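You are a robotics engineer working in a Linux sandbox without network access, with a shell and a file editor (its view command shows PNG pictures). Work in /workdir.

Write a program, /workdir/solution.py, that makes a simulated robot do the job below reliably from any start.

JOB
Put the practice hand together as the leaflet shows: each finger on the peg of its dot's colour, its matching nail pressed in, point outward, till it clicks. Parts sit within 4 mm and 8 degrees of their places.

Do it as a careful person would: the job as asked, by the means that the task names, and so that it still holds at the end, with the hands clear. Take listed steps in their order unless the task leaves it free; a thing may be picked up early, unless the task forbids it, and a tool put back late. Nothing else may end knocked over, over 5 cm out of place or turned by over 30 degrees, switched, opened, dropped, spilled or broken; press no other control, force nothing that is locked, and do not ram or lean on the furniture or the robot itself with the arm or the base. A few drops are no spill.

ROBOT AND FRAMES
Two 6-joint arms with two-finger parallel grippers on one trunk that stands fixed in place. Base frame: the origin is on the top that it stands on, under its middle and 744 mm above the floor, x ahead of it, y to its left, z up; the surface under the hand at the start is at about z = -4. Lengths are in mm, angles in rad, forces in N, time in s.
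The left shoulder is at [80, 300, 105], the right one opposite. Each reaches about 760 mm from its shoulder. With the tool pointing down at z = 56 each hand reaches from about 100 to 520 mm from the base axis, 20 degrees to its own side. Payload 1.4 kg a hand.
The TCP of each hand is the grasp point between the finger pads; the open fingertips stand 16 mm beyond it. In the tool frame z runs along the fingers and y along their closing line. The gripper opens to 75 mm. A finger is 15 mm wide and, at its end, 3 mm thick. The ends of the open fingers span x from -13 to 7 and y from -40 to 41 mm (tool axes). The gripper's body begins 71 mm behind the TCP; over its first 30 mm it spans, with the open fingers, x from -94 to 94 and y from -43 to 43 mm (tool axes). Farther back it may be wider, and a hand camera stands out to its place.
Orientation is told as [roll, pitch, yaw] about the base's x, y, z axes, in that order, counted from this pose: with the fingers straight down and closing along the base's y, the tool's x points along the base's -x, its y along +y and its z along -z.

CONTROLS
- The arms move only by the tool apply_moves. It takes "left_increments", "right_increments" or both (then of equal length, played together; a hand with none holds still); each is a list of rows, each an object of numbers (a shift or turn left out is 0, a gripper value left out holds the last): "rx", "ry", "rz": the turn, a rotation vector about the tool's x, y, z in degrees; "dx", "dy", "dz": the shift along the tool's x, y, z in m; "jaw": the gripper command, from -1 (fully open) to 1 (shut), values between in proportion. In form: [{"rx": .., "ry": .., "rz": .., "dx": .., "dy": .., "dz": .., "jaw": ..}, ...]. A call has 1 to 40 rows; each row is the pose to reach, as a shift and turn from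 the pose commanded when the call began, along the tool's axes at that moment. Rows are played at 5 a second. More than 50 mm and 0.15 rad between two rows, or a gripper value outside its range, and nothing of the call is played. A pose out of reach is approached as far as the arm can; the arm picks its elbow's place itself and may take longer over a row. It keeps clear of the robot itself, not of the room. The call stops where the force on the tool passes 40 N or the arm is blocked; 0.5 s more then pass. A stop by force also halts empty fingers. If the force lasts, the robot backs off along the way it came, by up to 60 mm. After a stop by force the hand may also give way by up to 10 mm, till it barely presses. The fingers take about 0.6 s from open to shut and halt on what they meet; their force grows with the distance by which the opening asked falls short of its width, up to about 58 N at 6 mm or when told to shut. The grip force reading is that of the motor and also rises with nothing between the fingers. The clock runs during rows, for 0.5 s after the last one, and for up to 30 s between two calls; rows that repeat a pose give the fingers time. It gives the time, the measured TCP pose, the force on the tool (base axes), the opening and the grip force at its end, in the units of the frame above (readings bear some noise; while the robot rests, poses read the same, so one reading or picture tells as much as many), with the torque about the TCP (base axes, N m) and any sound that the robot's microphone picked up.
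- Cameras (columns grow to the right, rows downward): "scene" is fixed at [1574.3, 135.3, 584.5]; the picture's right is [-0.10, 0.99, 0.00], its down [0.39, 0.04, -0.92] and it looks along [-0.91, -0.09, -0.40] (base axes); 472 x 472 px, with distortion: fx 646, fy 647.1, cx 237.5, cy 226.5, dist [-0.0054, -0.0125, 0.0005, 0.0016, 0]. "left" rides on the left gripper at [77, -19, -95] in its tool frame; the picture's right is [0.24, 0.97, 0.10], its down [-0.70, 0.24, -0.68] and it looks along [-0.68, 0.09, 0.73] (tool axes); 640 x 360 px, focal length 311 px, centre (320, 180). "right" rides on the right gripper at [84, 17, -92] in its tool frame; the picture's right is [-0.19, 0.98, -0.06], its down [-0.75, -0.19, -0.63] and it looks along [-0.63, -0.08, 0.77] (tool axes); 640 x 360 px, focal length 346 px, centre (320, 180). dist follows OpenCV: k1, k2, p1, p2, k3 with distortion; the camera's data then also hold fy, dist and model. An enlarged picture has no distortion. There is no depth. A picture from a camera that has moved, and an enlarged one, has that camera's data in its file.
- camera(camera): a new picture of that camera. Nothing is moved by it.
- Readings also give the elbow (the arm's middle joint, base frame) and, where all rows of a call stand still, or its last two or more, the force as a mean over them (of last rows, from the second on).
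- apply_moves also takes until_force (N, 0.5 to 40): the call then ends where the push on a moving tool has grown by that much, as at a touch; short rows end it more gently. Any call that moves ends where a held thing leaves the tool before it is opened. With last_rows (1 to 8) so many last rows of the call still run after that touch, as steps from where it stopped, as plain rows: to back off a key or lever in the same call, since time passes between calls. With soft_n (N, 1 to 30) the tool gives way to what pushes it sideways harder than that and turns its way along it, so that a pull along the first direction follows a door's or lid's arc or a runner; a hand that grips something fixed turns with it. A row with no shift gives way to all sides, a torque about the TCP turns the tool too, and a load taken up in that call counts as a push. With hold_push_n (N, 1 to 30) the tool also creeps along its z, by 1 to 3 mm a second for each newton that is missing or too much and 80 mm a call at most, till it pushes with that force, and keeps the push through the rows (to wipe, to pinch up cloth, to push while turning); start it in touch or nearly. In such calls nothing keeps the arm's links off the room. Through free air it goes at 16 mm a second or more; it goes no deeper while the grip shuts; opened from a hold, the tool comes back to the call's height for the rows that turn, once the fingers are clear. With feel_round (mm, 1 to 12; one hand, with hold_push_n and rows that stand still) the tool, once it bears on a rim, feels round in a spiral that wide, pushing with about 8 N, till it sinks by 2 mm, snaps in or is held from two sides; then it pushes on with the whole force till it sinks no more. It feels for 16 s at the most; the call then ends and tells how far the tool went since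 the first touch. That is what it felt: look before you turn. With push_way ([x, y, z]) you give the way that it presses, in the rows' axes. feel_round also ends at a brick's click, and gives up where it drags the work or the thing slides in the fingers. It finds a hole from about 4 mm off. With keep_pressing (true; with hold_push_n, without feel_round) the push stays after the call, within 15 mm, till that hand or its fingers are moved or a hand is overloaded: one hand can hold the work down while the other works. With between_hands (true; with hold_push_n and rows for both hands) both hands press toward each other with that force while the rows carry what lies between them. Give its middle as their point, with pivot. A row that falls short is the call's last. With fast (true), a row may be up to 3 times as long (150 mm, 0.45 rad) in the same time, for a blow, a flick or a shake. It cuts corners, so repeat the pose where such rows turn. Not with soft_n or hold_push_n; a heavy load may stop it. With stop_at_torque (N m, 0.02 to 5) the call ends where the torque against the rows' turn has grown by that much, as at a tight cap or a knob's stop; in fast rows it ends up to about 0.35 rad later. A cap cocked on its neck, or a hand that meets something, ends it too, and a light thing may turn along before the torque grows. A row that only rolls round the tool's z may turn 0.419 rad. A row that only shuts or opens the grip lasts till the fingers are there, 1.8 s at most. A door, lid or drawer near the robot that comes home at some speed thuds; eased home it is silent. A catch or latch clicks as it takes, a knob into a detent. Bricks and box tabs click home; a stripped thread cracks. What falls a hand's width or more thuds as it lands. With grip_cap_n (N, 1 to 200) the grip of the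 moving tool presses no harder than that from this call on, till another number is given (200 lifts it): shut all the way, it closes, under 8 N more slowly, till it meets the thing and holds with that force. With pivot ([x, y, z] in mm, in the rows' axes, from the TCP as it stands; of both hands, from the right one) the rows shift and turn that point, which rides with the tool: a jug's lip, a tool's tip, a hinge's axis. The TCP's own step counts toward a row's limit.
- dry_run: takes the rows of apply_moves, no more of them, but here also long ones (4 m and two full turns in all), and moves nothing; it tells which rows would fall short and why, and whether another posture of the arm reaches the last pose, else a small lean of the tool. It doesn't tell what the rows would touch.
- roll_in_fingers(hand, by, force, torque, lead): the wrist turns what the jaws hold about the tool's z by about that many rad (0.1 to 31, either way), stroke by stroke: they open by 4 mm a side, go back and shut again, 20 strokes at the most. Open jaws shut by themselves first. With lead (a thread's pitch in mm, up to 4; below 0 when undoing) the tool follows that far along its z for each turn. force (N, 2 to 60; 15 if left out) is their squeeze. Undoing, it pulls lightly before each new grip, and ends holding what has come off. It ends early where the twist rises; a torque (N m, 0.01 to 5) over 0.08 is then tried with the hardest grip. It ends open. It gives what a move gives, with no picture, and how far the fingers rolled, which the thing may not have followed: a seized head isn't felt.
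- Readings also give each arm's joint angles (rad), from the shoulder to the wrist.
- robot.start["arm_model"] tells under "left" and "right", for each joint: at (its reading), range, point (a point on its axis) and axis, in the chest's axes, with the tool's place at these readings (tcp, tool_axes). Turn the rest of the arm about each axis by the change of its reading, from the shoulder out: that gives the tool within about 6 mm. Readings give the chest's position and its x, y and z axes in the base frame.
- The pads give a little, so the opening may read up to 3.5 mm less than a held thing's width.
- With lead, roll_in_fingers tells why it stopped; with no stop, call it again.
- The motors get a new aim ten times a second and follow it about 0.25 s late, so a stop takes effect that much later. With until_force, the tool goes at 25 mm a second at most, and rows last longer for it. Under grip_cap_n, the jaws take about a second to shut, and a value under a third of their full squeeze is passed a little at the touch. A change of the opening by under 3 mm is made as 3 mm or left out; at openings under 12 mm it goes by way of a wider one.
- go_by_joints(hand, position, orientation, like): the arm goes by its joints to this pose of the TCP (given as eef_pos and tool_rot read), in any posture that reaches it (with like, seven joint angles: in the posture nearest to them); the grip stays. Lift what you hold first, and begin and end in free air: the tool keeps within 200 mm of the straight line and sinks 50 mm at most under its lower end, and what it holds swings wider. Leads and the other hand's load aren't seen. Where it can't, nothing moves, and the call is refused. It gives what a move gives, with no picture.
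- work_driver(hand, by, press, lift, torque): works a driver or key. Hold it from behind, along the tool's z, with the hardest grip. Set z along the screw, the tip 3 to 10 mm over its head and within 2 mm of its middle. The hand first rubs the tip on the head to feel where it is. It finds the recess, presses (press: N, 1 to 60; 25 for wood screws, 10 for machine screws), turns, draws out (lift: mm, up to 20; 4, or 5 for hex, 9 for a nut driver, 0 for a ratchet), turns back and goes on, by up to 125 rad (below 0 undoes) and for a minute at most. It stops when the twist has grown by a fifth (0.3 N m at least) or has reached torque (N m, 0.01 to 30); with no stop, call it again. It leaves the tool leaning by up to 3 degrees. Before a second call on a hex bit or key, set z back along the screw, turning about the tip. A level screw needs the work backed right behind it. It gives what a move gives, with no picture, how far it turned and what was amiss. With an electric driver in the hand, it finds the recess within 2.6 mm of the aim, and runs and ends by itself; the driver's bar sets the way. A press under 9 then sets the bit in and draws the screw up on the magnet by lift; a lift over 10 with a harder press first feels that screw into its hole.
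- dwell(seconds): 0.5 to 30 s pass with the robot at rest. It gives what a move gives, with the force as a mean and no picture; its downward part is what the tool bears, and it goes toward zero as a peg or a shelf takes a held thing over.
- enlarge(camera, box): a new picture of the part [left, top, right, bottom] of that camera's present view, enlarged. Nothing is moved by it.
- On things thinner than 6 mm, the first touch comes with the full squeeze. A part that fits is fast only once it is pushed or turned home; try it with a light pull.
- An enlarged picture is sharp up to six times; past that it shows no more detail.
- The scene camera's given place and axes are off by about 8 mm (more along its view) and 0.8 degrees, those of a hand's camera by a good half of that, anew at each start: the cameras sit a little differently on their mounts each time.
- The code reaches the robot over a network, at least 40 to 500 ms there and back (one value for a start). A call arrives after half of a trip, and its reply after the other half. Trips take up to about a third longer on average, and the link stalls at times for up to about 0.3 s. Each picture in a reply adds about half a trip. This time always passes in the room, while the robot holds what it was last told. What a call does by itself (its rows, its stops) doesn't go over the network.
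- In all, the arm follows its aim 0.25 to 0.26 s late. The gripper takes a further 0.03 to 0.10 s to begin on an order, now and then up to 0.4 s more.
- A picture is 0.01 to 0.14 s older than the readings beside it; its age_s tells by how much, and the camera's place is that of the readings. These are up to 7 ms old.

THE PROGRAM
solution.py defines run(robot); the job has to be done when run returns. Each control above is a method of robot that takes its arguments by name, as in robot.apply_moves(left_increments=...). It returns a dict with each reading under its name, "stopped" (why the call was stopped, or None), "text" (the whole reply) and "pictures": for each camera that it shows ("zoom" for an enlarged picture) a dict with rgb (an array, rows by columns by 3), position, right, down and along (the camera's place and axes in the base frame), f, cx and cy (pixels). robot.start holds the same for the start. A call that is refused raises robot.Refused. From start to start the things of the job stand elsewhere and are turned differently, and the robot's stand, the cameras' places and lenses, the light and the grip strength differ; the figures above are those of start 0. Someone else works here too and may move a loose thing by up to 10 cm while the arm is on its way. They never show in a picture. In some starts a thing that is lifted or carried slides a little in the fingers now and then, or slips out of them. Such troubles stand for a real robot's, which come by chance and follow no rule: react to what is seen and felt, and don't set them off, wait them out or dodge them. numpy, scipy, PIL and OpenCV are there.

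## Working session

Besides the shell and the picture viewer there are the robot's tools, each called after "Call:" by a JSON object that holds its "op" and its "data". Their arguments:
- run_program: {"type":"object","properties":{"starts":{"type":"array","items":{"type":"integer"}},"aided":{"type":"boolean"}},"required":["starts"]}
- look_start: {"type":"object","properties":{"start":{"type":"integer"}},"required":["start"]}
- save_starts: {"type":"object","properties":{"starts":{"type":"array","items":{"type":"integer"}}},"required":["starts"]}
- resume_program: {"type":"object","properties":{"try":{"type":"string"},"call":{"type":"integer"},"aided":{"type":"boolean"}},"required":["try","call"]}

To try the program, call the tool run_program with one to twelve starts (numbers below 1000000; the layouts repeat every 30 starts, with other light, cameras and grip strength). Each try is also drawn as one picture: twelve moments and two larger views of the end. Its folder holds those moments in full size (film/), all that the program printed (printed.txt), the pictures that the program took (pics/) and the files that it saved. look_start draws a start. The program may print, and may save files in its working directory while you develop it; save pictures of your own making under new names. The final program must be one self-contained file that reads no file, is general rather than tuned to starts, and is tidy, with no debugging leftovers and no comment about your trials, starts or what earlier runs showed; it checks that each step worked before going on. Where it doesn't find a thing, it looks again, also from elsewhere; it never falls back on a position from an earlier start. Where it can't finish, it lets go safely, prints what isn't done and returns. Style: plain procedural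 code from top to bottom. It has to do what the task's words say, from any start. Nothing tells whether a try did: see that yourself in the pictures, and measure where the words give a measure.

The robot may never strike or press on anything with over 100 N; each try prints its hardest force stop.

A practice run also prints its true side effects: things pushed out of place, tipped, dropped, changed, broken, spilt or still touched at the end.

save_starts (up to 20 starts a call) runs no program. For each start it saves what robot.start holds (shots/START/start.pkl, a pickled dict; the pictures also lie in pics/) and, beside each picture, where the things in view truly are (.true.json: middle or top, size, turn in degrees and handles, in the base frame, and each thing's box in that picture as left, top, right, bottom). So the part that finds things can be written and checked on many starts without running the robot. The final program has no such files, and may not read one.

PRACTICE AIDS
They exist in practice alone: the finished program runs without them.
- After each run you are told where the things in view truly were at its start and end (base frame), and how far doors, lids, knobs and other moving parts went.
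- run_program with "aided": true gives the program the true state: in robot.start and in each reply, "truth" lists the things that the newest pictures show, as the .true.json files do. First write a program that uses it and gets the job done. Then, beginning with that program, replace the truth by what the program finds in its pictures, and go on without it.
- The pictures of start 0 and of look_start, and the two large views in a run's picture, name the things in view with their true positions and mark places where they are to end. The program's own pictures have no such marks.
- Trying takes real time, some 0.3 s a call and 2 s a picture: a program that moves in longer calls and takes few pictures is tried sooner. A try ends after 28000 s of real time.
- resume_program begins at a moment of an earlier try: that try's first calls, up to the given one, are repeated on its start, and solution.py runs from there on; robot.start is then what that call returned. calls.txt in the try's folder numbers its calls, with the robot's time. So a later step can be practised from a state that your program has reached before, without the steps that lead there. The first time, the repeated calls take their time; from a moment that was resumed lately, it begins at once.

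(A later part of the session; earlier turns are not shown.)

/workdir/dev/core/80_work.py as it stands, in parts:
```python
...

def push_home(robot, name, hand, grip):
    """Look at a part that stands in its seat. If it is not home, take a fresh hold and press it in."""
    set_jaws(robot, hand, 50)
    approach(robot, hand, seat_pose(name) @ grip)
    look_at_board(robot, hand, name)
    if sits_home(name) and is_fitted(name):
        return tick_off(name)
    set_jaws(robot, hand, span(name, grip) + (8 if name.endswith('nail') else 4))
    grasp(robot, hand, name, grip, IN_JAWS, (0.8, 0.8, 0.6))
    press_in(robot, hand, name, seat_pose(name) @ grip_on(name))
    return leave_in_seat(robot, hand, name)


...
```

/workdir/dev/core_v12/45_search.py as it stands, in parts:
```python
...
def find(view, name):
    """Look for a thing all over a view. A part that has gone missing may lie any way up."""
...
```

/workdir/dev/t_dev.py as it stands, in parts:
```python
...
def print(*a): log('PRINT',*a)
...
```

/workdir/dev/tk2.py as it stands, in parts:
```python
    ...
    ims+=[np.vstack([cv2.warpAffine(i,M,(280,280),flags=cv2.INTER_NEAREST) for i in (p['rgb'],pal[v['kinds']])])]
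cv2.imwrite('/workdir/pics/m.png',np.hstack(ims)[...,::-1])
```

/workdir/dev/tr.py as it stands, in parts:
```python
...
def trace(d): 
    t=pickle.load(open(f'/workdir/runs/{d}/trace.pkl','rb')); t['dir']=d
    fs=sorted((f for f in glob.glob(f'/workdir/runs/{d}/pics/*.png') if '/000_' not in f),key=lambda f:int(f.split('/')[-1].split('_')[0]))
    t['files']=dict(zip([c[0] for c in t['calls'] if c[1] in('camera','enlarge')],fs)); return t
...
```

Call:
{"op": "run_program", "data": {"starts": [310,311,312,313,314,315,316,317,318,319,320,321]}}

```text
start 310: the program ran to its end; ended at 958 s after 925 calls; force stops 1, the hardest at 45 N; side effects: none; picture: runs/043_start310/film.png
truly, at the start (base frame, mm): practice hand board middle [409.0, -70.0, 22.0], turned 138.0 degrees; practice thumb middle [117.0, 38.0, 6.0], turned 17.0 degrees; practice index finger middle [251.0, -229.0, 6.0], turned -106.0 degrees; practice middle finger middle [290.0, 78.0, 6.0], turned 171.0 degrees; practice ring finger middle [230.0, 179.0, 6.0], turned -176.0 degrees; practice little finger middle [352.0, 122.0, 6.0], turned 43.0 degrees; red false nail middle [560.0, -232.0, 14.0], turned -71.0 degrees; teal false nail middle [490.0, -256.0, 14.0], turned -71.0 degrees; blue false nail middle [610.0, -266.0, 14.0], turned -71.0 degrees; purple false nail middle [540.0, -290.0, 14.0], turned -71.0 degrees; nail holder middle [572.0, -254.0, 5.0], turned -71.0 degrees; leaflet middle [587.0, 97.0, 120.0], turned -44.0 degrees
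truly, at the end (base frame, mm): practice hand board middle [409.0, -70.0, 22.0], turned 138.0 degrees; practice thumb middle [347.0, -47.0, 18.0], turned -171.0 degrees; practice index finger middle [408.0, -22.0, 18.0], turned 157.0 degrees; practice middle finger middle [441.0, -34.0, 18.0], turned 143.0 degrees; practice ring finger middle [460.0, -61.0, 18.0], turned 130.0 degrees; practice little finger middle [469.0, -95.0, 18.0], turned 112.0 degrees; yellow false nail middle [424.0, 14.0, 20.0], turned 157.0 degrees; teal false nail middle [468.0, 2.0, 20.0], turned 143.0 degrees; blue false nail middle [492.0, -34.0, 20.0], turned 130.0 degrees; nail holder middle [570.0, -251.0, 5.0], turned -71.0 degrees
the right arm stopped: stopped in row 3 (right hand): the force on the tool passed its limit at 45 N (the readings are from after the stop); the commanded pose is now the measured one
the blue finger is not where it was
the blue nail is not where it was
the blue nail is not where it was
The practice hand is together.

start 311: the program ran to its end; ended at 808 s after 750 calls; force stops 0; side effects: none; picture: runs/043_start311/film.png
truly, at the start (base frame, mm): practice hand board middle [418.0, 28.0, 20.0], turned -96.0 degrees; practice thumb middle [176.0, 0.0, 4.0], turned -81.0 degrees; practice index finger middle [316.0, 212.0, 4.0], turned 79.0 degrees; practice middle finger middle [502.0, 229.0, 4.0], turned 79.0 degrees; practice ring finger middle [282.0, 328.0, 4.0], turned 56.0 degrees; practice little finger middle [562.0, 397.0, 4.0], turned 130.0 degrees; red false nail middle [375.0, -192.0, 12.0], turned -66.0 degrees; yellow false nail middle [440.0, -162.0, 12.0], turned -66.0 degrees; teal false nail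 middle [310.0, -221.0, 12.0], turned -66.0 degrees; blue false nail middle [427.0, -219.0, 12.0], turned -66.0 degrees; purple false nail middle [362.0, -248.0, 12.0], turned -66.0 degrees; nail holder middle [389.0, -211.0, 3.0], turned -66.0 degrees; leaflet middle [661.0, -27.0, 128.0], turned -95.0 degrees
truly, at the end (base frame, mm): practice hand board middle [418.0, 28.0, 20.0], turned -96.0 degrees; practice thumb middle [436.0, -34.0, 16.0], turned -44.0 degrees; practice index finger middle [381.0, 0.0, 16.0], turned -78.0 degrees; practice middle finger middle [372.0, 32.0, 16.0], turned -91.0 degrees; practice ring finger middle [382.0, 62.0, 16.0], turned -105.0 degrees; practice little finger middle [404.0, 88.0, 16.0], turned -120.0 degrees; red false nail middle [416.0, -54.0, 18.0], turned -45.0 degrees; yellow false nail middle [344.0, -8.0, 18.0], turned -77.0 degrees; teal false nail middle [328.0, 33.0, 18.0], turned -92.0 degrees; blue false nail middle [343.0, 73.0, 18.0], turned -106.0 degrees; purple false nail middle [378.0, 104.0, 18.0], turned -122.0 degrees; nail holder middle [388.0, -213.0, 3.0], turned -67.0 degrees
the red finger is not where it was
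the purple nail is not home yet
The practice hand is together.

start 312: the program ran to its end; ended at 927 s after 846 calls; force stops 1, the hardest at 44 N; side effects: none; picture: runs/043_start312/film.png
truly, at the start (base frame, mm): practice hand board middle [254.0, -229.0, 25.0], turned -176.0 degrees; practice thumb middle [293.0, -66.0, 9.0], turned 92.0 degrees; practice index finger middle [237.0, 105.0, 9.0], turned 52.0 degrees; practice middle finger middle [459.0, 43.0, 9.0], turned 80.0 degrees; practice ring finger middle [413.0, -149.0, 9.0], turned -179.0 degrees; practice little finger middle [308.0, 4.0, 9.0], turned -113.0 degrees; red false nail middle [241.0, -453.0, 17.0], turned -94.0 degrees; yellow false nail middle [313.0, -458.0, 17.0], turned -94.0 degrees; teal false nail middle [169.0, -448.0, 17.0], turned -94.0 degrees; blue false nail middle [274.0, -502.0, 17.0], turned -94.0 degrees; purple false nail middle [202.0, -497.0, 17.0], turned -94.0 degrees; nail holder middle [244.0, -477.0, 8.0], turned -94.0 degrees
truly, at the end (base frame, mm): practice hand board middle [254.0, -229.0, 25.0], turned -176.0 degrees; practice thumb middle [195.0, -258.0, 21.0], turned -123.0 degrees; practice index finger middle [219.0, -197.0, 21.0], turned -156.0 degrees; practice middle finger middle [249.0, -182.0, 21.0], turned -171.0 degrees; practice little finger middle [311.0, -205.0, 21.0], turned 160.0 degrees; leaflet middle [578.0, -234.0, 139.0], turned -91.0 degrees; nail holder middle [240.0, -475.0, 8.0], turned -95.0 degrees
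the yellow finger is not where it was
the left arm stopped: stopped in row 12 (left hand): the held thing left the tool; the commanded pose is now the measured one
the right arm stopped: stopped in row 3 (right hand): the force on the tool passed its limit at 44 N (the readings are from after the stop); the commanded pose is now the measured one
the teal finger is not where it was
the teal nail is not where it was
the teal nail is not where it was
The practice hand is together.

start 313: the program ran to its end; ended at 886 s after 613 calls; force stops 0; side effects: none; picture: runs/043_start313/film.png
truly, at the start (base frame, mm): practice hand board middle [397.0, -102.0, 20.0], turned -97.0 degrees; practice thumb middle [420.0, 98.0, 4.0], turned -105.0 degrees; practice index finger middle [424.0, 221.0, 4.0], turned 94.0 degrees; practice middle finger middle [140.0, 12.0, 4.0], turned 39.0 degrees; practice ring finger middle [330.0, 131.0, 4.0], turned -118.0 degrees; practice little finger middle [206.0, -59.0, 4.0], turned 83.0 degrees; red false nail middle [391.0, -292.0, 12.0], turned -77.0 degrees; yellow false nail middle [463.0, -275.0, 12.0], turned -77.0 degrees; blue false nail middle [438.0, -331.0, 12.0], turned -77.0 degrees; purple false nail middle [366.0, -348.0, 12.0], turned -77.0 degrees; nail holder middle [401.0, -315.0, 3.0], turned -77.0 degrees; leaflet middle [636.0, -52.0, 118.0], turned -89.0 degrees
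truly, at the end (base frame, mm): practice hand board middle [397.0, -102.0, 20.0], turned -97.0 degrees; practice thumb middle [414.0, -166.0, 16.0], turned -45.0 degrees; practice index finger middle [358.0, -130.0, 16.0], turned -78.0 degrees; practice middle finger middle [349.0, -97.0, 16.0], turned -93.0 degrees; practice ring finger middle [359.0, -65.0, 16.0], turned -104.0 degrees; practice little finger middle [383.0, -38.0, 16.0], turned -123.0 degrees; red false nail middle [393.0, -187.0, 18.0], turned -45.0 degrees; teal false nail middle [303.0, -94.0, 18.0], turned -93.0 degrees; purple false nail middle [356.0, -22.0, 18.0], turned -121.0 degrees; nail holder middle [400.0, -314.0, 3.0], turned -76.0 degrees
The practice hand is together.

start 314: the program ran to its end; ended at 738 s after 653 calls; force stops 0; side effects: none; picture: runs/043_start314/film.png
truly, at the start (base frame, mm): practice hand board middle [317.0, 25.0, 22.0], turned -92.0 degrees; practice thumb middle [378.0, 174.0, 5.0], turned 102.0 degrees; practice index finger middle [287.0, 287.0, 5.0], turned -38.0 degrees; practice middle finger middle [273.0, 179.0, 5.0], turned 79.0 degrees; practice ring finger middle [85.0, 53.0, 5.0], turned 28.0 degrees; practice little finger middle [376.0, 340.0, 5.0], turned -140.0 degrees; red false nail middle [311.0, -195.0, 13.0], turned -82.0 degrees; yellow false nail middle [387.0, -184.0, 13.0], turned -82.0 degrees; teal false nail middle [236.0, -205.0, 13.0], turned -82.0 degrees; blue false nail middle [356.0, -239.0, 13.0], turned -82.0 degrees; purple false nail middle [281.0, -249.0, 13.0], turned -82.0 degrees; nail holder middle [320.0, -219.0, 4.0], turned -82.0 degrees; leaflet middle [576.0, 64.0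, 131.0], turned -79.0 degrees
truly, at the end (base frame, mm): practice hand board middle [317.0, 25.0, 22.0], turned -92.0 degrees; practice thumb middle [341.0, -39.0, 17.0], turned -40.0 degrees; practice index finger middle [280.0, -8.0, 17.0], turned -73.0 degrees; practice middle finger middle [267.0, 25.0, 17.0], turned -86.0 degrees; practice ring finger middle [276.0, 60.0, 17.0], turned -102.0 degrees; practice little finger middle [298.0, 89.0, 17.0], turned -117.0 degrees; red false nail middle [321.0, -63.0, 20.0], turned -41.0 degrees; yellow false nail middle [241.0, -20.0, 20.0], turned -73.0 degrees; teal false nail middle [221.0, 22.0, 20.0], turned -86.0 degrees; blue false nail middle [234.0, 69.0, 20.0], turned -101.0 degrees; purple false nail middle [269.0, 104.0, 19.0], turned -117.0 degrees; nail holder middle [318.0, -219.0, 4.0], turned -82.0 degrees
The practice hand is together.

start 315: the program ran to its end; ended at 644 s after 635 calls; force stops 0; side effects: none; picture: runs/043_start315/film.png
truly, at the start (base frame, mm): practice hand board middle [311.0, -1.0, 19.0], turned -110.0 degrees; practice thumb middle [123.0, 172.0, 4.0], turned 34.0 degrees; practice index finger middle [453.0, 150.0, 4.0], turned 168.0 degrees; practice middle finger middle [365.0, 389.0, 4.0], turned 49.0 degrees; practice ring finger middle [514.0, 87.0, 4.0], turned 174.0 degrees; practice little finger middle [421.0, 278.0, 4.0], turned 90.0 degrees; red false nail middle [338.0, -182.0, 11.0], turned -75.0 degrees; yellow false nail middle [403.0, -165.0, 11.0], turned -75.0 degrees; teal false nail middle [273.0, -199.0, 11.0], turned -75.0 degrees; blue false nail middle [382.0, -215.0, 11.0], turned -75.0 degrees; purple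 false nail middle [317.0, -233.0, 11.0], turned -75.0 degrees; nail holder middle [348.0, -202.0, 3.0], turned -75.0 degrees; leaflet middle [651.0, 44.0, 127.0], turned -91.0 degrees
truly, at the end (base frame, mm): practice hand board middle [311.0, -1.0, 19.0], turned -110.0 degrees; practice thumb middle [313.0, -62.0, 15.0], turned -57.0 degrees; practice index finger middle [271.0, -19.0, 15.0], turned -91.0 degrees; practice middle finger middle [270.0, 13.0, 15.0], turned -105.0 degrees; practice ring finger middle [286.0, 39.0, 15.0], turned -120.0 degrees; practice little finger middle [312.0, 58.0, 15.0], turned -134.0 degrees; red false nail middle [291.0, -76.0, 16.0], turned -57.0 degrees; yellow false nail middle [235.0, -18.0, 16.0], turned -91.0 degrees; teal false nail middle [230.0, 23.0, 16.0], turned -105.0 degrees; blue false nail middle [253.0, 58.0, 16.0], turned -119.0 degrees; purple false nail middle [291.0, 78.0, 16.0], turned -135.0 degrees; nail holder middle [345.0, -203.0, 3.0], turned -75.0 degrees
the left arm stopped: out of reach
the teal nail has not gone into its seat
The practice hand is together.

start 316: the program ran to its end; ended at 841 s after 835 calls; force stops 0; side effects: none; picture: runs/043_start316/film.png
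truly, at the start (base frame, mm): practice hand board middle [248.0, -138.0, 16.0], turned 100.0 degrees; practice thumb middle [468.0, -120.0, 1.0], turned -97.0 degrees; practice index finger middle [334.0, 140.0, 1.0], turned 65.0 degrees; practice middle finger middle [423.0, 44.0, 1.0], turned -67.0 degrees; practice ring finger middle [194.0, 87.0, 1.0], turned -44.0 degrees; practice little finger middle [414.0, 209.0, 1.0], turned 92.0 degrees; red false nail middle [318.0, -333.0, 8.0], turned -101.0 degrees; yellow false nail middle [387.0, -346.0, 8.0], turned -101.0 degrees; teal false nail middle [249.0, -320.0, 8.0], turned -101.0 degrees; blue false nail middle [344.0, -384.0, 8.0], turned -101.0 degrees; purple false nail middle [275.0, -371.0, 8.0], turned -101.0 degrees; nail holder middle [318.0, -356.0, 0.0], turned -101.0 degrees; leaflet middle [638.0, -188.0, 126.0], turned -85.0 degrees
truly, at the end (base frame, mm): practice hand board middle [248.0, -138.0, 16.0], turned 100.0 degrees; practice thumb middle [215.0, -85.0, 12.0], turned 152.0 degrees; practice index finger middle [274.0, -102.0, 12.0], turned 119.0 degrees; practice middle finger middle [292.0, -130.0, 12.0], turned 104.0 degrees; practice ring finger middle [291.0, -161.0, 12.0], turned 91.0 degrees; practice little finger middle [277.0, -192.0, 12.0], turned 74.0 degrees; red false nail middle [228.0, -60.0, 14.0], turned 151.0 degrees; yellow false nail middle [307.0, -84.0, 14.0], turned 119.0 degrees; teal false nail middle [333.0, -119.0, 14.0], turned 104.0 degrees; blue false nail middle [330.0, -160.0, 14.0], turned 90.0 degrees; purple false nail middle [306.0, -200.0, 14.0], turned 73.0 degrees; nail holder middle [315.0, -356.0, 0.0], turned -101.0 degrees
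The practice hand is together.

start 317: the program ran to its end; ended at 932 s after 700 calls; force stops 0; side effects: none; picture: runs/043_start317/film.png
truly, at the start (base frame, mm): practice hand board middle [338.0, -8.0, 23.0], turned -87.0 degrees; practice thumb middle [192.0, 369.0, 7.0], turned -56.0 degrees; practice index finger middle [276.0, 274.0, 7.0], turned -105.0 degrees; practice middle finger middle [263.0, 173.0, 7.0], turned -86.0 degrees; practice ring finger middle [456.0, 205.0, 7.0], turned 55.0 degrees; practice little finger middle [436.0, 305.0, 7.0], turned -150.0 degrees; yellow false nail middle [329.0, -205.0, 14.0], turned -95.0 degrees; nail holder middle [262.0, -221.0, 6.0], turned -95.0 degrees; leaflet middle [613.0, 24.0, 125.0], turned -87.0 degrees
truly, at the end (base frame, mm): practice hand board middle [338.0, -7.0, 23.0], turned -87.0 degrees; practice thumb middle [366.0, -64.0, 19.0], turned -35.0 degrees; practice index finger middle [308.0, -40.0, 19.0], turned -68.0 degrees; practice middle finger middle [294.0, -10.0, 19.0], turned -82.0 degrees; practice ring finger middle [299.0, 21.0, 19.0], turned -96.0 degrees; practice little finger middle [316.0, 49.0, 19.0], turned -111.0 degrees; red false nail middle [350.0, -87.0, 20.0], turned -35.0 degrees; yellow false nail middle [274.0, -54.0, 20.0], turned -68.0 degrees; teal false nail middle [251.0, -16.0, 20.0], turned -82.0 degrees; nail holder middle [259.0, -223.0, 6.0], turned -95.0 degrees
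the teal nail has come out of its seat
the teal nail is not where it was
the blue nail is not home yet
the purple nail is not home yet
The practice hand is together.

start 318: the program ran to its end; ended at 855 s after 662 calls; force stops 0; side effects: none; picture: runs/043_start318/film.png
truly, at the start (base frame, mm): practice hand board middle [397.0, 48.0, 16.0], turned -91.0 degrees; practice thumb middle [399.0, 270.0, 1.0], turned 161.0 degrees; practice index finger middle [209.0, 0.0, 1.0], turned -1.0 degrees; practice middle finger middle [310.0, 263.0, 1.0], turned 94.0 degrees; practice ring finger middle [459.0, 200.0, 1.0], turned -61.0 degrees; practice little finger middle [144.0, 336.0, 1.0], turned 15.0 degrees; red false nail middle [362.0, -181.0, 8.0], turned -130.0 degrees; yellow false nail middle [413.0, -225.0, 8.0], turned -130.0 degrees; teal false nail middle [311.0, -137.0, 8.0], turned -130.0 degrees; blue false nail middle [359.0, -236.0, 8.0], turned -130.0 degrees; purple false nail middle [308.0, -192.0, 8.0], turned -130.0 degrees; nail holder middle [351.0, -200.0, 0.0], turned -130.0 degrees; leaflet middle [640.0, 80.0, 131.0], turned -84.0 degrees
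truly, at the end (base frame, mm): practice hand board middle [398.0, 48.0, 16.0], turned -90.0 degrees; practice thumb middle [419.0, -8.0, 12.0], turned -39.0 degrees; practice index finger middle [366.0, 19.0, 12.0], turned -71.0 degrees; practice middle finger middle [354.0, 48.0, 12.0], turned -86.0 degrees; practice ring finger middle [361.0, 78.0, 12.0], turned -101.0 degrees; practice little finger middle [379.0, 103.0, 12.0], turned -114.0 degrees; red false nail middle [402.0, -29.0, 14.0], turned -40.0 degrees; yellow false nail middle [332.0, 7.0, 14.0], turned -71.0 degrees; teal false nail middle [313.0, 45.0, 14.0], turned -87.0 degrees; blue false nail middle [324.0, 85.0, 14.0], turned -101.0 degrees; purple false nail middle [352.0, 115.0, 14.0], turned -114.0 degrees; nail holder middle [348.0, -201.0, 0.0], turned -131.0 degrees
the purple nail is not home yet
The practice hand is together.

start 319: the program ran to its end; ended at 1145 s after 759 calls; force stops 0; side effects: none; picture: runs/043_start319/film.png
truly, at the start (base frame, mm): practice hand board middle [344.0, 45.0, 23.0], turned 90.0 degrees; practice thumb middle [129.0, 199.0, 7.0], turned -65.0 degrees; practice index finger middle [404.0, 236.0, 7.0], turned 20.0 degrees; practice middle finger middle [337.0, 235.0, 7.0], turned 3.0 degrees; practice ring finger middle [276.0, 211.0, 7.0], turned -170.0 degrees; practice little finger middle [454.0, 376.0, 7.0], turned -129.0 degrees; red false nail middle [256.0, -158.0, 15.0], turned -107.0 degrees; yellow false nail middle [325.0, -179.0, 15.0], turned -107.0 degrees; teal false nail middle [187.0, -138.0, 15.0], turned -107.0 degrees; blue false nail middle [277.0, -213.0, 15.0], turned -107.0 degrees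; purple false nail middle [208.0, -193.0, 15.0], turned -107.0 degrees; nail holder middle [253.0, -182.0, 6.0], turned -107.0 degrees; leaflet middle [581.0, 6.0, 124.0], turned -95.0 degrees
truly, at the end (base frame, mm): practice hand board middle [344.0, 45.0, 23.0], turned 90.0 degrees; practice thumb middle [319.0, 105.0, 19.0], turned 142.0 degrees; practice index finger middle [378.0, 77.0, 19.0], turned 110.0 degrees; practice middle finger middle [390.0, 46.0, 19.0], turned 95.0 degrees; practice ring finger middle [383.0, 14.0, 19.0], turned 81.0 degrees; practice little finger middle [363.0, -15.0, 19.0], turned 64.0 degrees; red false nail middle [337.0, 128.0, 21.0], turned 143.0 degrees; yellow false nail middle [413.0, 90.0, 21.0], turned 109.0 degrees; teal false nail middle [434.0, 50.0, 21.0], turned 95.0 degrees; blue false nail middle [423.0, 7.0, 21.0], turned 81.0 degrees; purple false nail middle [391.0, -29.0, 21.0], turned 62.0 degrees; nail holder middle [251.0, -182.0, 6.0], turned -107.0 degrees
the blue finger is not where it was
the blue nail is not home yet
The practice hand is together.

start 320: the program ran to its end; ended at 551 s after 544 calls; force stops 0; side effects: none; picture: runs/043_start320/film.png
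truly, at the start (base frame, mm): practice hand board middle [323.0, -10.0, 21.0], turned -85.0 degrees; practice thumb middle [297.0, 204.0, 6.0], turned 120.0 degrees; practice index finger middle [399.0, 178.0, 6.0], turned -96.0 degrees; practice middle finger middle [154.0, -1.0, 6.0], turned 175.0 degrees; practice ring finger middle [348.0, 309.0, 6.0], turned -6.0 degrees; practice little finger middle [158.0, 146.0, 6.0], turned 178.0 degrees; yellow false nail middle [385.0, -185.0, 14.0], turned -95.0 degrees; nail holder middle [320.0, -201.0, 5.0], turned -95.0 degrees; leaflet middle [574.0, 37.0, 136.0], turned -84.0 degrees
truly, at the end (base frame, mm): practice hand board middle [322.0, -10.0, 21.0], turned -85.0 degrees; practice thumb middle [351.0, -64.0, 18.0], turned -33.0 degrees; practice index finger middle [294.0, -42.0, 18.0], turned -66.0 degrees; practice middle finger middle [279.0, -15.0, 18.0], turned -81.0 degrees; practice ring finger middle [282.0, 15.0, 18.0], turned -94.0 degrees; practice little finger middle [298.0, 43.0, 18.0], turned -109.0 degrees; nail holder middle [318.0, -202.0, 5.0], turned -95.0 degrees
the yellow nail has not gone into its seat
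The practice hand is together.

start 321: the program ran to its end; ended at 1877 s after 1307 calls; force stops 0; side effects: none; picture: runs/043_start321/film.png
truly, at the start (base frame, mm): practice hand board middle [349.0, -12.0, 20.0], turned 9.0 degrees; practice thumb middle [256.0, 213.0, 5.0], turned 50.0 degrees; practice index finger middle [266.0, 296.0, 5.0], turned -32.0 degrees; practice middle finger middle [468.0, 246.0, 5.0], turned -88.0 degrees; practice ring finger middle [522.0, 354.0, 5.0], turned 138.0 degrees; practice little finger middle [376.0, 197.0, 5.0], turned 5.0 degrees; red false nail middle [414.0, -194.0, 12.0], turned -86.0 degrees; yellow false nail middle [481.0, -189.0, 12.0], turned -86.0 degrees; teal false nail middle [347.0, -199.0, 12.0], turned -86.0 degrees; blue false nail middle [450.0, -235.0, 12.0], turned -86.0 degrees; purple false nail middle [383.0, -240.0, 12.0], turned -86.0 degrees; nail holder middle [419.0, -215.0, 4.0], turned -86.0 degrees; leaflet middle [666.0, 37.0, 128.0], turned -84.0 degrees
truly, at the end (base frame, mm): practice hand board middle [349.0, -12.0, 20.0], turned 9.0 degrees; practice thumb middle [401.0, 20.0, 16.0], turned 64.0 degrees; practice index finger middle [383.0, -38.0, 16.0], turned 27.0 degrees; practice middle finger middle [356.0, -55.0, 16.0], turned 12.0 degrees; practice ring finger middle [327.0, -53.0, 16.0], turned 1.0 degrees; practice little finger middle [298.0, -39.0, 16.0], turned -15.0 degrees; red false nail middle [425.0, 5.0, 23.0], turned -135.0 degrees; yellow false nail middle [399.0, -70.0, 18.0], turned 27.0 degrees; teal false nail middle [365.0, -95.0, 18.0], turned 12.0 degrees; blue false nail middle [327.0, -91.0, 18.0], turned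 0.0 degrees; purple false nail middle [290.0, -67.0, 18.0], turned -16.0 degrees; nail holder middle [417.0, -218.0, 4.0], turned -87.0 degrees
the blue finger is not where it was
the red nail is not home yet
the red nail stands in its seat already
the red nail is not where it was
the red nail is not where it was
the red nail is not home yet
the red nail is not home yet
the red nail is not home yet
the red nail is not home yet
the red nail is not home yet
the red nail is not home yet
the red nail is not home yet
the red nail is not home yet
the red nail is not home yet
the red nail is not home yet
something is in the way of the right hand
the red finger is not where it was
the red nail is not where it was
the red finger is not where it was
the red nail is not where it was
the red nail is not where it was
Not done: red nail
```

```bash
cd /workdir && ls runs/043_start321 && head -3 runs/043_start321/calls.txt | cut -c1-300 && ls runs/043_start321/pics | wc -l && ls runs/043_start321/pics | tail -3; grep -n -i -E "stop|snap|heard" runs/043_start310/calls.txt | head; cat dev/ends.py
```

```text
calls.txt
film
film.png
pics
printed.txt
solution.py
1 0.9 s go_by_joints
2 1.9 s go_by_joints
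3 2.2 s camera
1202
978_right.png
979_zoom.json
979_zoom.png
import sys,glob,cv2,numpy as np
ims=[]
for d in sorted(sum((glob.glob(f'/workdir/runs/{b}_*') for b in sys.argv[1:]),[])):
    f=max((f for f in glob.glob(d+'/pics/*.png') if 'zoom' not in f),key=lambda f:int(f.split('/')[-1].split('_')[0]))
    im=cv2.imread(f)[:300,130:510].copy(); cv2.putText(im,d[-3:],(4,22),0,.7,(0,255,255),2); ims.append(im)
while len(ims)%4: ims.append(ims[0]*0)
cv2.imwrite('/workdir/pics/ends_%s.png'%sys.argv[1],np.vstack([np.hstack(ims[i:i+4]) for i in range(0,len(ims),4)]))
```

```bash
cd /workdir && cat > dev/sheet.py <<'E'
# sheet.py RUN from to [cols] [cell width]: the close views (one zoom after a camera call) of an unlogged run
import sys,glob,cv2,numpy as np,os
d,a,b=sys.argv[1],int(sys.argv[2]),int(sys.argv[3]); cols=int((sys.argv[4:5] or [8])[0]); w=int((sys.argv[5:6] or [160])[0])
C={int(l.split()[0]):l.split()[3] for l in open(f'/workdir/runs/{d}/calls.txt')}
ims=[]
for n in range(a,b+1):
    if C.get(n)=='enlarge' and C.get(n-1)=='camera' and C.get(n+1)!='enlarge':
        im=cv2.imread(f'/workdir/runs/{d}/pics/%03d_zoom.png'%n) if os.path.exists(f'/workdir/runs/{d}/pics/%03d_zoom.png'%n) and 0 else None
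        ims.append(n)
fs=sorted((f for f in glob.glob(f'/workdir/runs/{d}/pics/*.png') if '/000_' not in f),key=lambda f:int(f.split('/')[-1].split('_')[0]))
F=dict(zip([n for n in sorted(C) if C[n] in('camera','enlarge')],fs)); out=[]
for n in ims:
    im=cv2.imread(F[n]); im=cv2.resize(im,(w,w*im.shape[0]//im.shape[1]),interpolation=cv2.INTER_AREA); im=cv2.resize(im,(w,out[0].shape[0])) if out else im
    cv2.putText(im,str(n),(2,12),0,.45,(0,255,255),1); out.append(im)
while len(out)%cols: out.append(out[0]*0)
cv2.imwrite('/workdir/pics/m.png',np.vstack([np.hstack(out[i:i+cols]) for i in range(0,len(out),cols)])); print(len(ims),out[0].shape)
E
python3 dev/sheet.py 043_start321 600 1307 9 150
```

```text
58 (84, 150, 3)
```

View /workdir/pics/m.png

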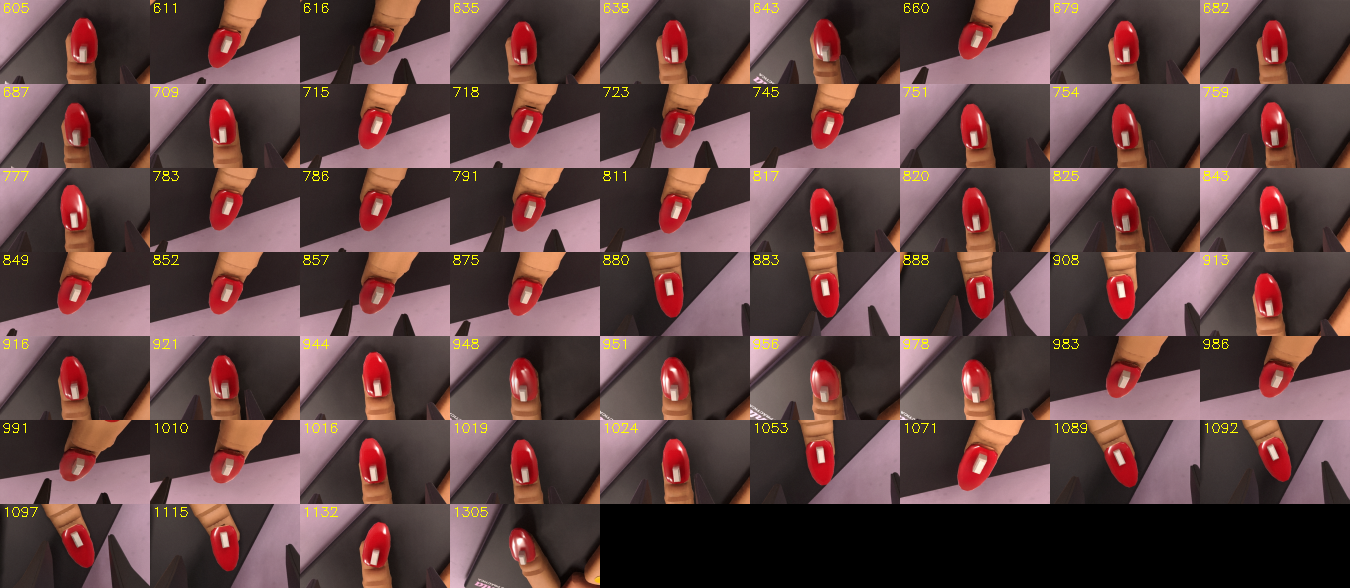

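```bash
cd /workdir && python3 dev/sheet.py 043_start321 560 612 4 320; sed -n 578,606p runs/043_start321/calls.txt | cut -c1-100 | tr '\n' ';'
```

```text
8 (180, 320, 3)
578 728.9 s apply_moves;579 729.2 s camera;580 729.7 s enlarge;581 730.3 s camera;582 730.7 s enlarge;583 733.0 s apply_moves;584 733.9 s apply_moves;585 734.3 s camera;586 734.7 s enlarge;587 737.2 s apply_moves;588 738.2 s apply_moves;589 739.2 s apply_moves;590 740.2 s apply_moves;591 741.2 s apply_moves;592 742.7 s apply_moves;593 744.9 s apply_moves;594 747.1 s apply_moves;595 749.2 s apply_moves;596 751.0 s apply_moves;597 752.6 s apply_moves;598 754.0 s apply_moves;599 759.6 s apply_moves;600 765.2 s apply_moves;601 766.6 s apply_moves;602 769.0 s apply_moves;603 770.4 s apply_moves;604 770.7 s camera;605 771.1 s enlarge;606 774.1 s apply_moves;
```

View /workdir/pics/m.png

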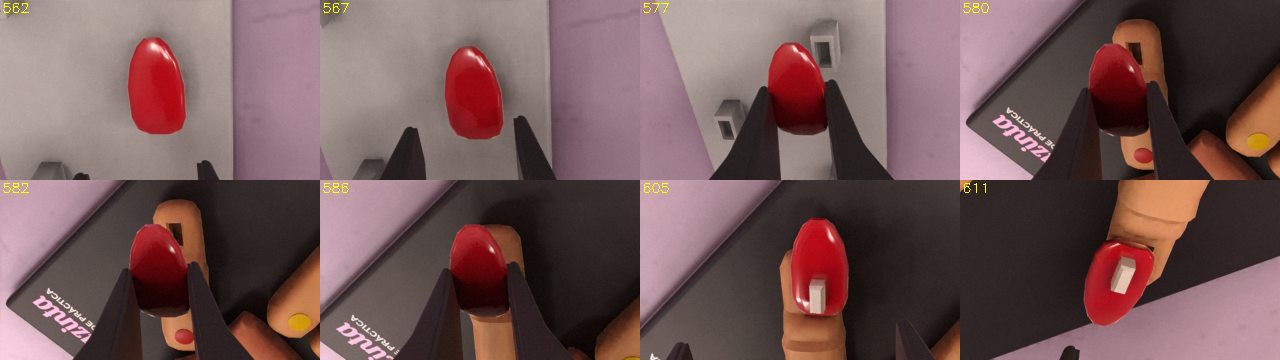

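```bash
cd /workdir && for s in 310 312; do echo $s; awk '{c=substr($4,1,1); if(c=="g") printf "[g%d]",$1; else printf "%s",c}' runs/043_start$s/calls.txt | sed -E 's/ceeeeeeeee/O/g; s/ce/./g' | cut -c330-760; echo; done
```

```text
310
.aaa.aaaaa.a..aa.aaaaaaaaaa[g500]a..aaOaaOaO[g541]a.aaaaaaaaaa.aaOaOaaaOaaaOaOaa.aaa.aaaaa.a..aa.aaaaaaaaaaa.aa.aaaOaa.aaa.aaa.aaaaaaaa.a.aaaaaa.aaa.aaa.aaaaaaaa.aa..aa.aaaaaaaaaaa.aaa.aaa.aaaaaaaaaa.a.aaaaaa.aaa.aaa.aaaaa.a..aa.aaaaaaaaaaaa.aa.aaa.aaaaaaa.a.aaaaaa.aaa.aaa.aaaaa.a..aa.aaaaaaaaaaa.aa.aaa.aaaaaaaaaaa.aaOa

312
aa.aaaaaaaaaaaa[g519]a..aaOaOaOa.aaaaaaaaa.aaOaOaOaOaa.aaa.aaaaa.a..aa.aaaaaaaaaa.aa.aaaOaa.aaa.aaa.aaaaa.a..aa.aaaaaaaaaaaa.aa.aaa.aaaaaaaaaa.a..aa.aaaaaaaaaa.aa.aaa.aaaaa.aa..aa.aaaaaaaaaaa.aa.aaa.aaaaa.a..aa.aaaaaaaaaa.aaOa
```

```bash
cd /workdir && python3 dev/sheet.py 043_start310 485 560 5 260 && cp pics/m.png /tmp/a.png && python3 dev/sheet.py 043_start312 502 575 5 260 && python3 -c "
import cv2,numpy as np
cv2.imwrite('pics/m.png',np.vstack([cv2.imread('/tmp/a.png'),cv2.imread('pics/m.png')]))"; sed -n 490,501p runs/043_start310/calls.txt | cut -d' ' -f1,2 | tr '\n' ';'; echo; sed -n 507,520p runs/043_start312/calls.txt | cut -d' ' -f1,2| tr '\n' ';'; echo; python3 - <<'E'
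import glob,re,numpy as np
np.set_printoptions(precision=1,suppress=True,linewidth=200)
F={};Sn={}
for f in sum((glob.glob(f'/workdir/runs/{b}_*/log.txt') for b in('033','034','035','036','037','040')),[]):
    nail=False
    for l in open(f):
        if 'STEP' in l: nail=' nail ' in l and ('insert' in l or 'push_home' in l)
        k=re.search(r'press (\d+) (\S+) .* F \[(.*?)\]',l)
        if k and nail and k[1]!='2':
            F.setdefault(int(k[1]),[]).append((np.linalg.norm(np.array(k[3].split(','),float)),float(k[2]),'snap' in l))
for k in sorted(F):
    A=np.array(F[k]); print(k,len(A),'snaps',int(A[:,2].sum()),'F',np.percentile(A[:,0],[0,10,50,90,100]),'h',np.percentile(A[:,1],[0,10,50,90,100]))
E
```

```text
6 (146, 260, 3)
6 (146, 260, 3)
490 501.2;491 502.0;492 502.8;493 504.2;494 506.0;495 508.3;496 509.9;497 511.3;498 512.3;499 514.1;500 514.9;501 516.0;
507 559.7;508 560.6;509 561.5;510 562.3;511 563.8;512 565.5;513 567.1;514 568.6;515 570.1;516 571.3;517 572.8;518 574.6;519 575.5;520 576.7;
0 288 snaps 0 F [0.2 1.1 2.7 5.3 8.4] h [0.1 1.2 2.8 5.1 6. ]
4 274 snaps 1 F [ 2.1  3.9  5.5  7.4 10.2] h [-0.9  0.2  0.9  4.   4.9]
11 273 snaps 6 F [ 8.4  9.8 11.3 13.2 16. ] h [-2.7 -1.  -0.1  2.3  4.2]
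18 267 snaps 172 F [14.5 15.6 17.4 19.  21.3] h [-4.5 -3.2 -1.8 -0.6  3.9]
24 92 snaps 67 F [20.2 21.3 22.4 23.8 26.1] h [-7.9 -5.4 -3.4 -1.7  0.9]
29 25 snaps 2 F [24.2 25.6 26.6 27.5 28.3] h [-11.   -9.9  -8.6  -2.9  -2.2]
34 23 snaps 0 F [28.3 29.1 30.7 32.9 34.1] h [-12.4 -11.7  -9.4  -6.9  -3.2]
```

View /workdir/pics/m.png

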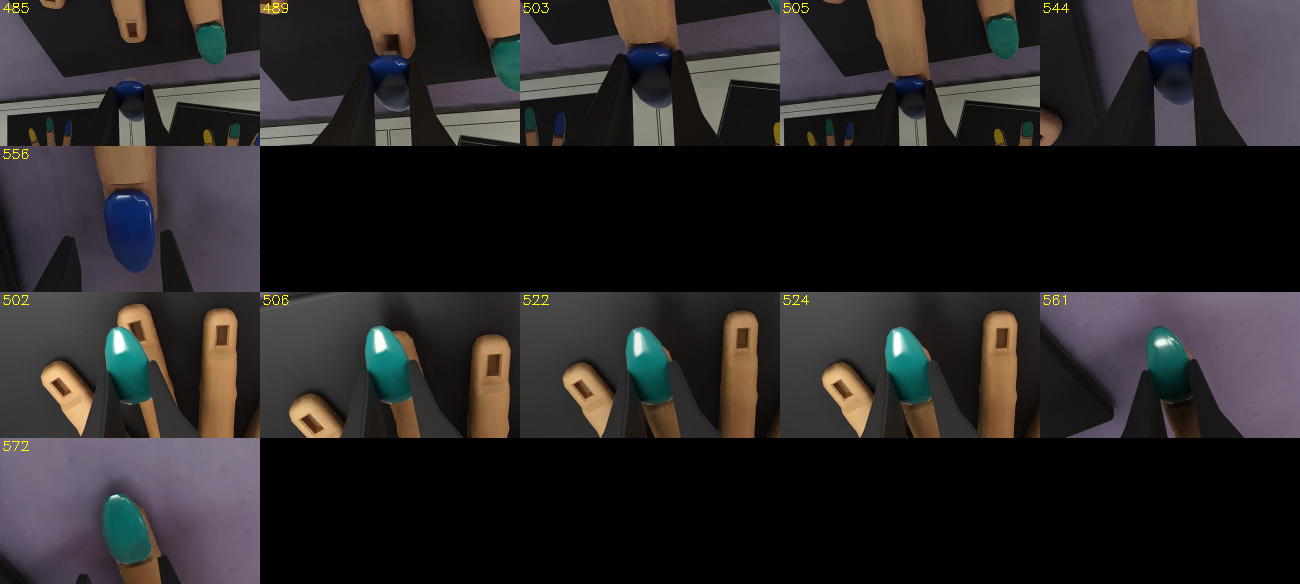

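```bash
cd /workdir; for v in 1 2 3 4 5; do echo "-- v$v"; python3 - $v <<'E'
import sys,glob
s=''.join(open(f).read() for f in sorted(glob.glob('/workdir/dev/core_v%s/*.py'%sys.argv[1])))
i=s.find('def push_home'); print(s[i:s.find('\n',s.find('\n',i)+1)] if i>0 else None)
E
done; python3 - <<'E'
import glob,re,numpy as np
for f in sorted(sum((glob.glob(f'/workdir/runs/{b}_*/log.txt') for b in('033','034','035','036','037','040')),[])):
    seqs=[]
    for l in open(f):
        m=re.search(r'STEP (\w+) (\w+) (\w+) (\w+)',l)
        if 'STEP' in l: cur=[m[1][0]+':'+m[2][:3]+':'+m[4][0]] if m and m[3]=='nail' and m[1] in('insert','push_home') else None; seqs+=[cur] if cur else []
        k=re.search(r'press (\d+) (\S+) .* F \[(.*?)\] (\S+)',l)
        if k and cur and k[1] not in('0','4'): cur.append(k[2]+'*'*('snap' in l))
    bad={s[0].split(':')[1] for s in seqs if len(s)>5}
    if bad: print(f.split('/')[-2][-3:],' | '.join(' '.join(s) for s in seqs if s[0].split(':')[1] in bad and len(s)>1))
E
```

```text
-- v1
def push_home(robot, hand, name, grip):
    """Press from above on a nail that stands in its slot but has not clicked."""
-- v2
def push_home(robot, name, hand, grip):
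    """Press from above on a part that stands in its seat but is not home."""
-- v3
def push_home(robot, name, hand, grip):
    """Press from above on a part that stands in its seat but is not home."""
-- v4
def push_home(robot, name, hand, grip):
    """Press from above on a part that stands in its seat but is not home."""
-- v5
def push_home(robot, name, hand, grip):
    """Press from above on a part that stands in its seat, harder and harder till it is down or clicks."""
172 i:blu:l -0.7 -1.8 -2.7 -3.6 -7.4 1.1 | p:blu:l -0.4 -2.8* -0.2
182 i:pur:r 0.0 -1.2 -3.7 -8.9 -9.7 1.4 | p:pur:l 0.5 -1.2* 0.5
184 i:red:r 3.5 2.4 0.2 -2.5 -6.2 1.1 | i:red:r 2.4 -2.0* 0.1
186 i:pur:r -0.5 -1.7 -4.3 -9.4 -10.0 1.2 | p:pur:r -1.6 -3.9* -0.2 | i:red:r -0.3 -1.0 -2.5 -3.6 -8.0 0.9 | p:red:r -0.4 -1.2 -3.4* -0.6
210 i:tea:r -0.1 -2.3 -5.3 -9.9 -12.4 2.5 | p:tea:l -0.8 -2.0 -5.3* -0.1
191 i:pur:r -0.9 -2.3 -5.1 -9.8 -11.7 0.7 | p:pur:l 0.0 -1.7* 0.1
193 i:blu:r 3.2 2.1 0.9 -4.4 -8.1 0.6 | p:blu:r 0.5 -1.8* 0.8
196 i:yel:l 1.6 0.6 -0.5 -4.0 -7.8 3.0 | i:yel:l -1.6 -3.8* -0.9
198 i:pur:r -0.5 -1.7 -4.6 -9.3 -11.4 1.6 | p:pur:l 0.4 -0.2 -1.7* 0.2 | i:red:r 2.4 1.7 -1.3 -5.0 -9.9 0.3 | p:red:r -0.5 -2.5* -0.1 | p:red:l -1.3 -2.9 -5.6 -11.0 -11.6 -0.7
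201 i:red:r 0.9 -0.1 -5.8 -7.3 -7.6 1.9 | p:red:l -1.4 -2.7 -4.8* -0.5
203 i:pur:l 0.9 0.5 0.0 -2.2 -3.2 1.4 | p:pur:l 0.7 -0.7* 0.4
204 i:red:r 1.4 0.3 -0.6 -6.0* -0.8
206 i:blu:r 0.1 -1.7 -4.3 -8.8 -11.5 2.1 | p:blu:l -1.5 -3.3 -7.9 -8.7* -1.1 | i:red:r 2.3 1.2 0.1 -2.3 -6.8 4.1 | i:red:r -0.9 -2.4 -4.2* -0.3
208 i:pur:l 0.8 -1.2 -3.4 -6.6 -8.4 1.3 | p:pur:l -0.4 -2.9* -0.1
209 i:red:r 0.5 -0.9 -3.6 -8.6 -9.6 2.2 | p:red:l -1.9 -3.6 -6.6* -0.9
212 i:pur:r 0.7 -0.7 -3.4 -8.5 -9.4 2.2 | p:pur:l 0.2 -1.6* -0.0
216 i:pur:r 0.7 -0.5 -3.5 -8.7 -9.4 2.5 | p:pur:r -0.8 -2.2 -4.8* -0.3
221 i:pur:r -1.0 -2.7 -5.4 -10.9 -11.8 0.8 | p:pur:l -0.0 -1.9* 0.2
228 i:pur:r 0.4 -1.3 -4.0 -8.8 -11.0 2.1 | p:pur:l 0.3 -1.3* 0.0
231 i:red:r -0.5 -1.4 -4.0 -8.7 -9.1 0.3 | p:red:r -0.3 -1.9* -0.2
```

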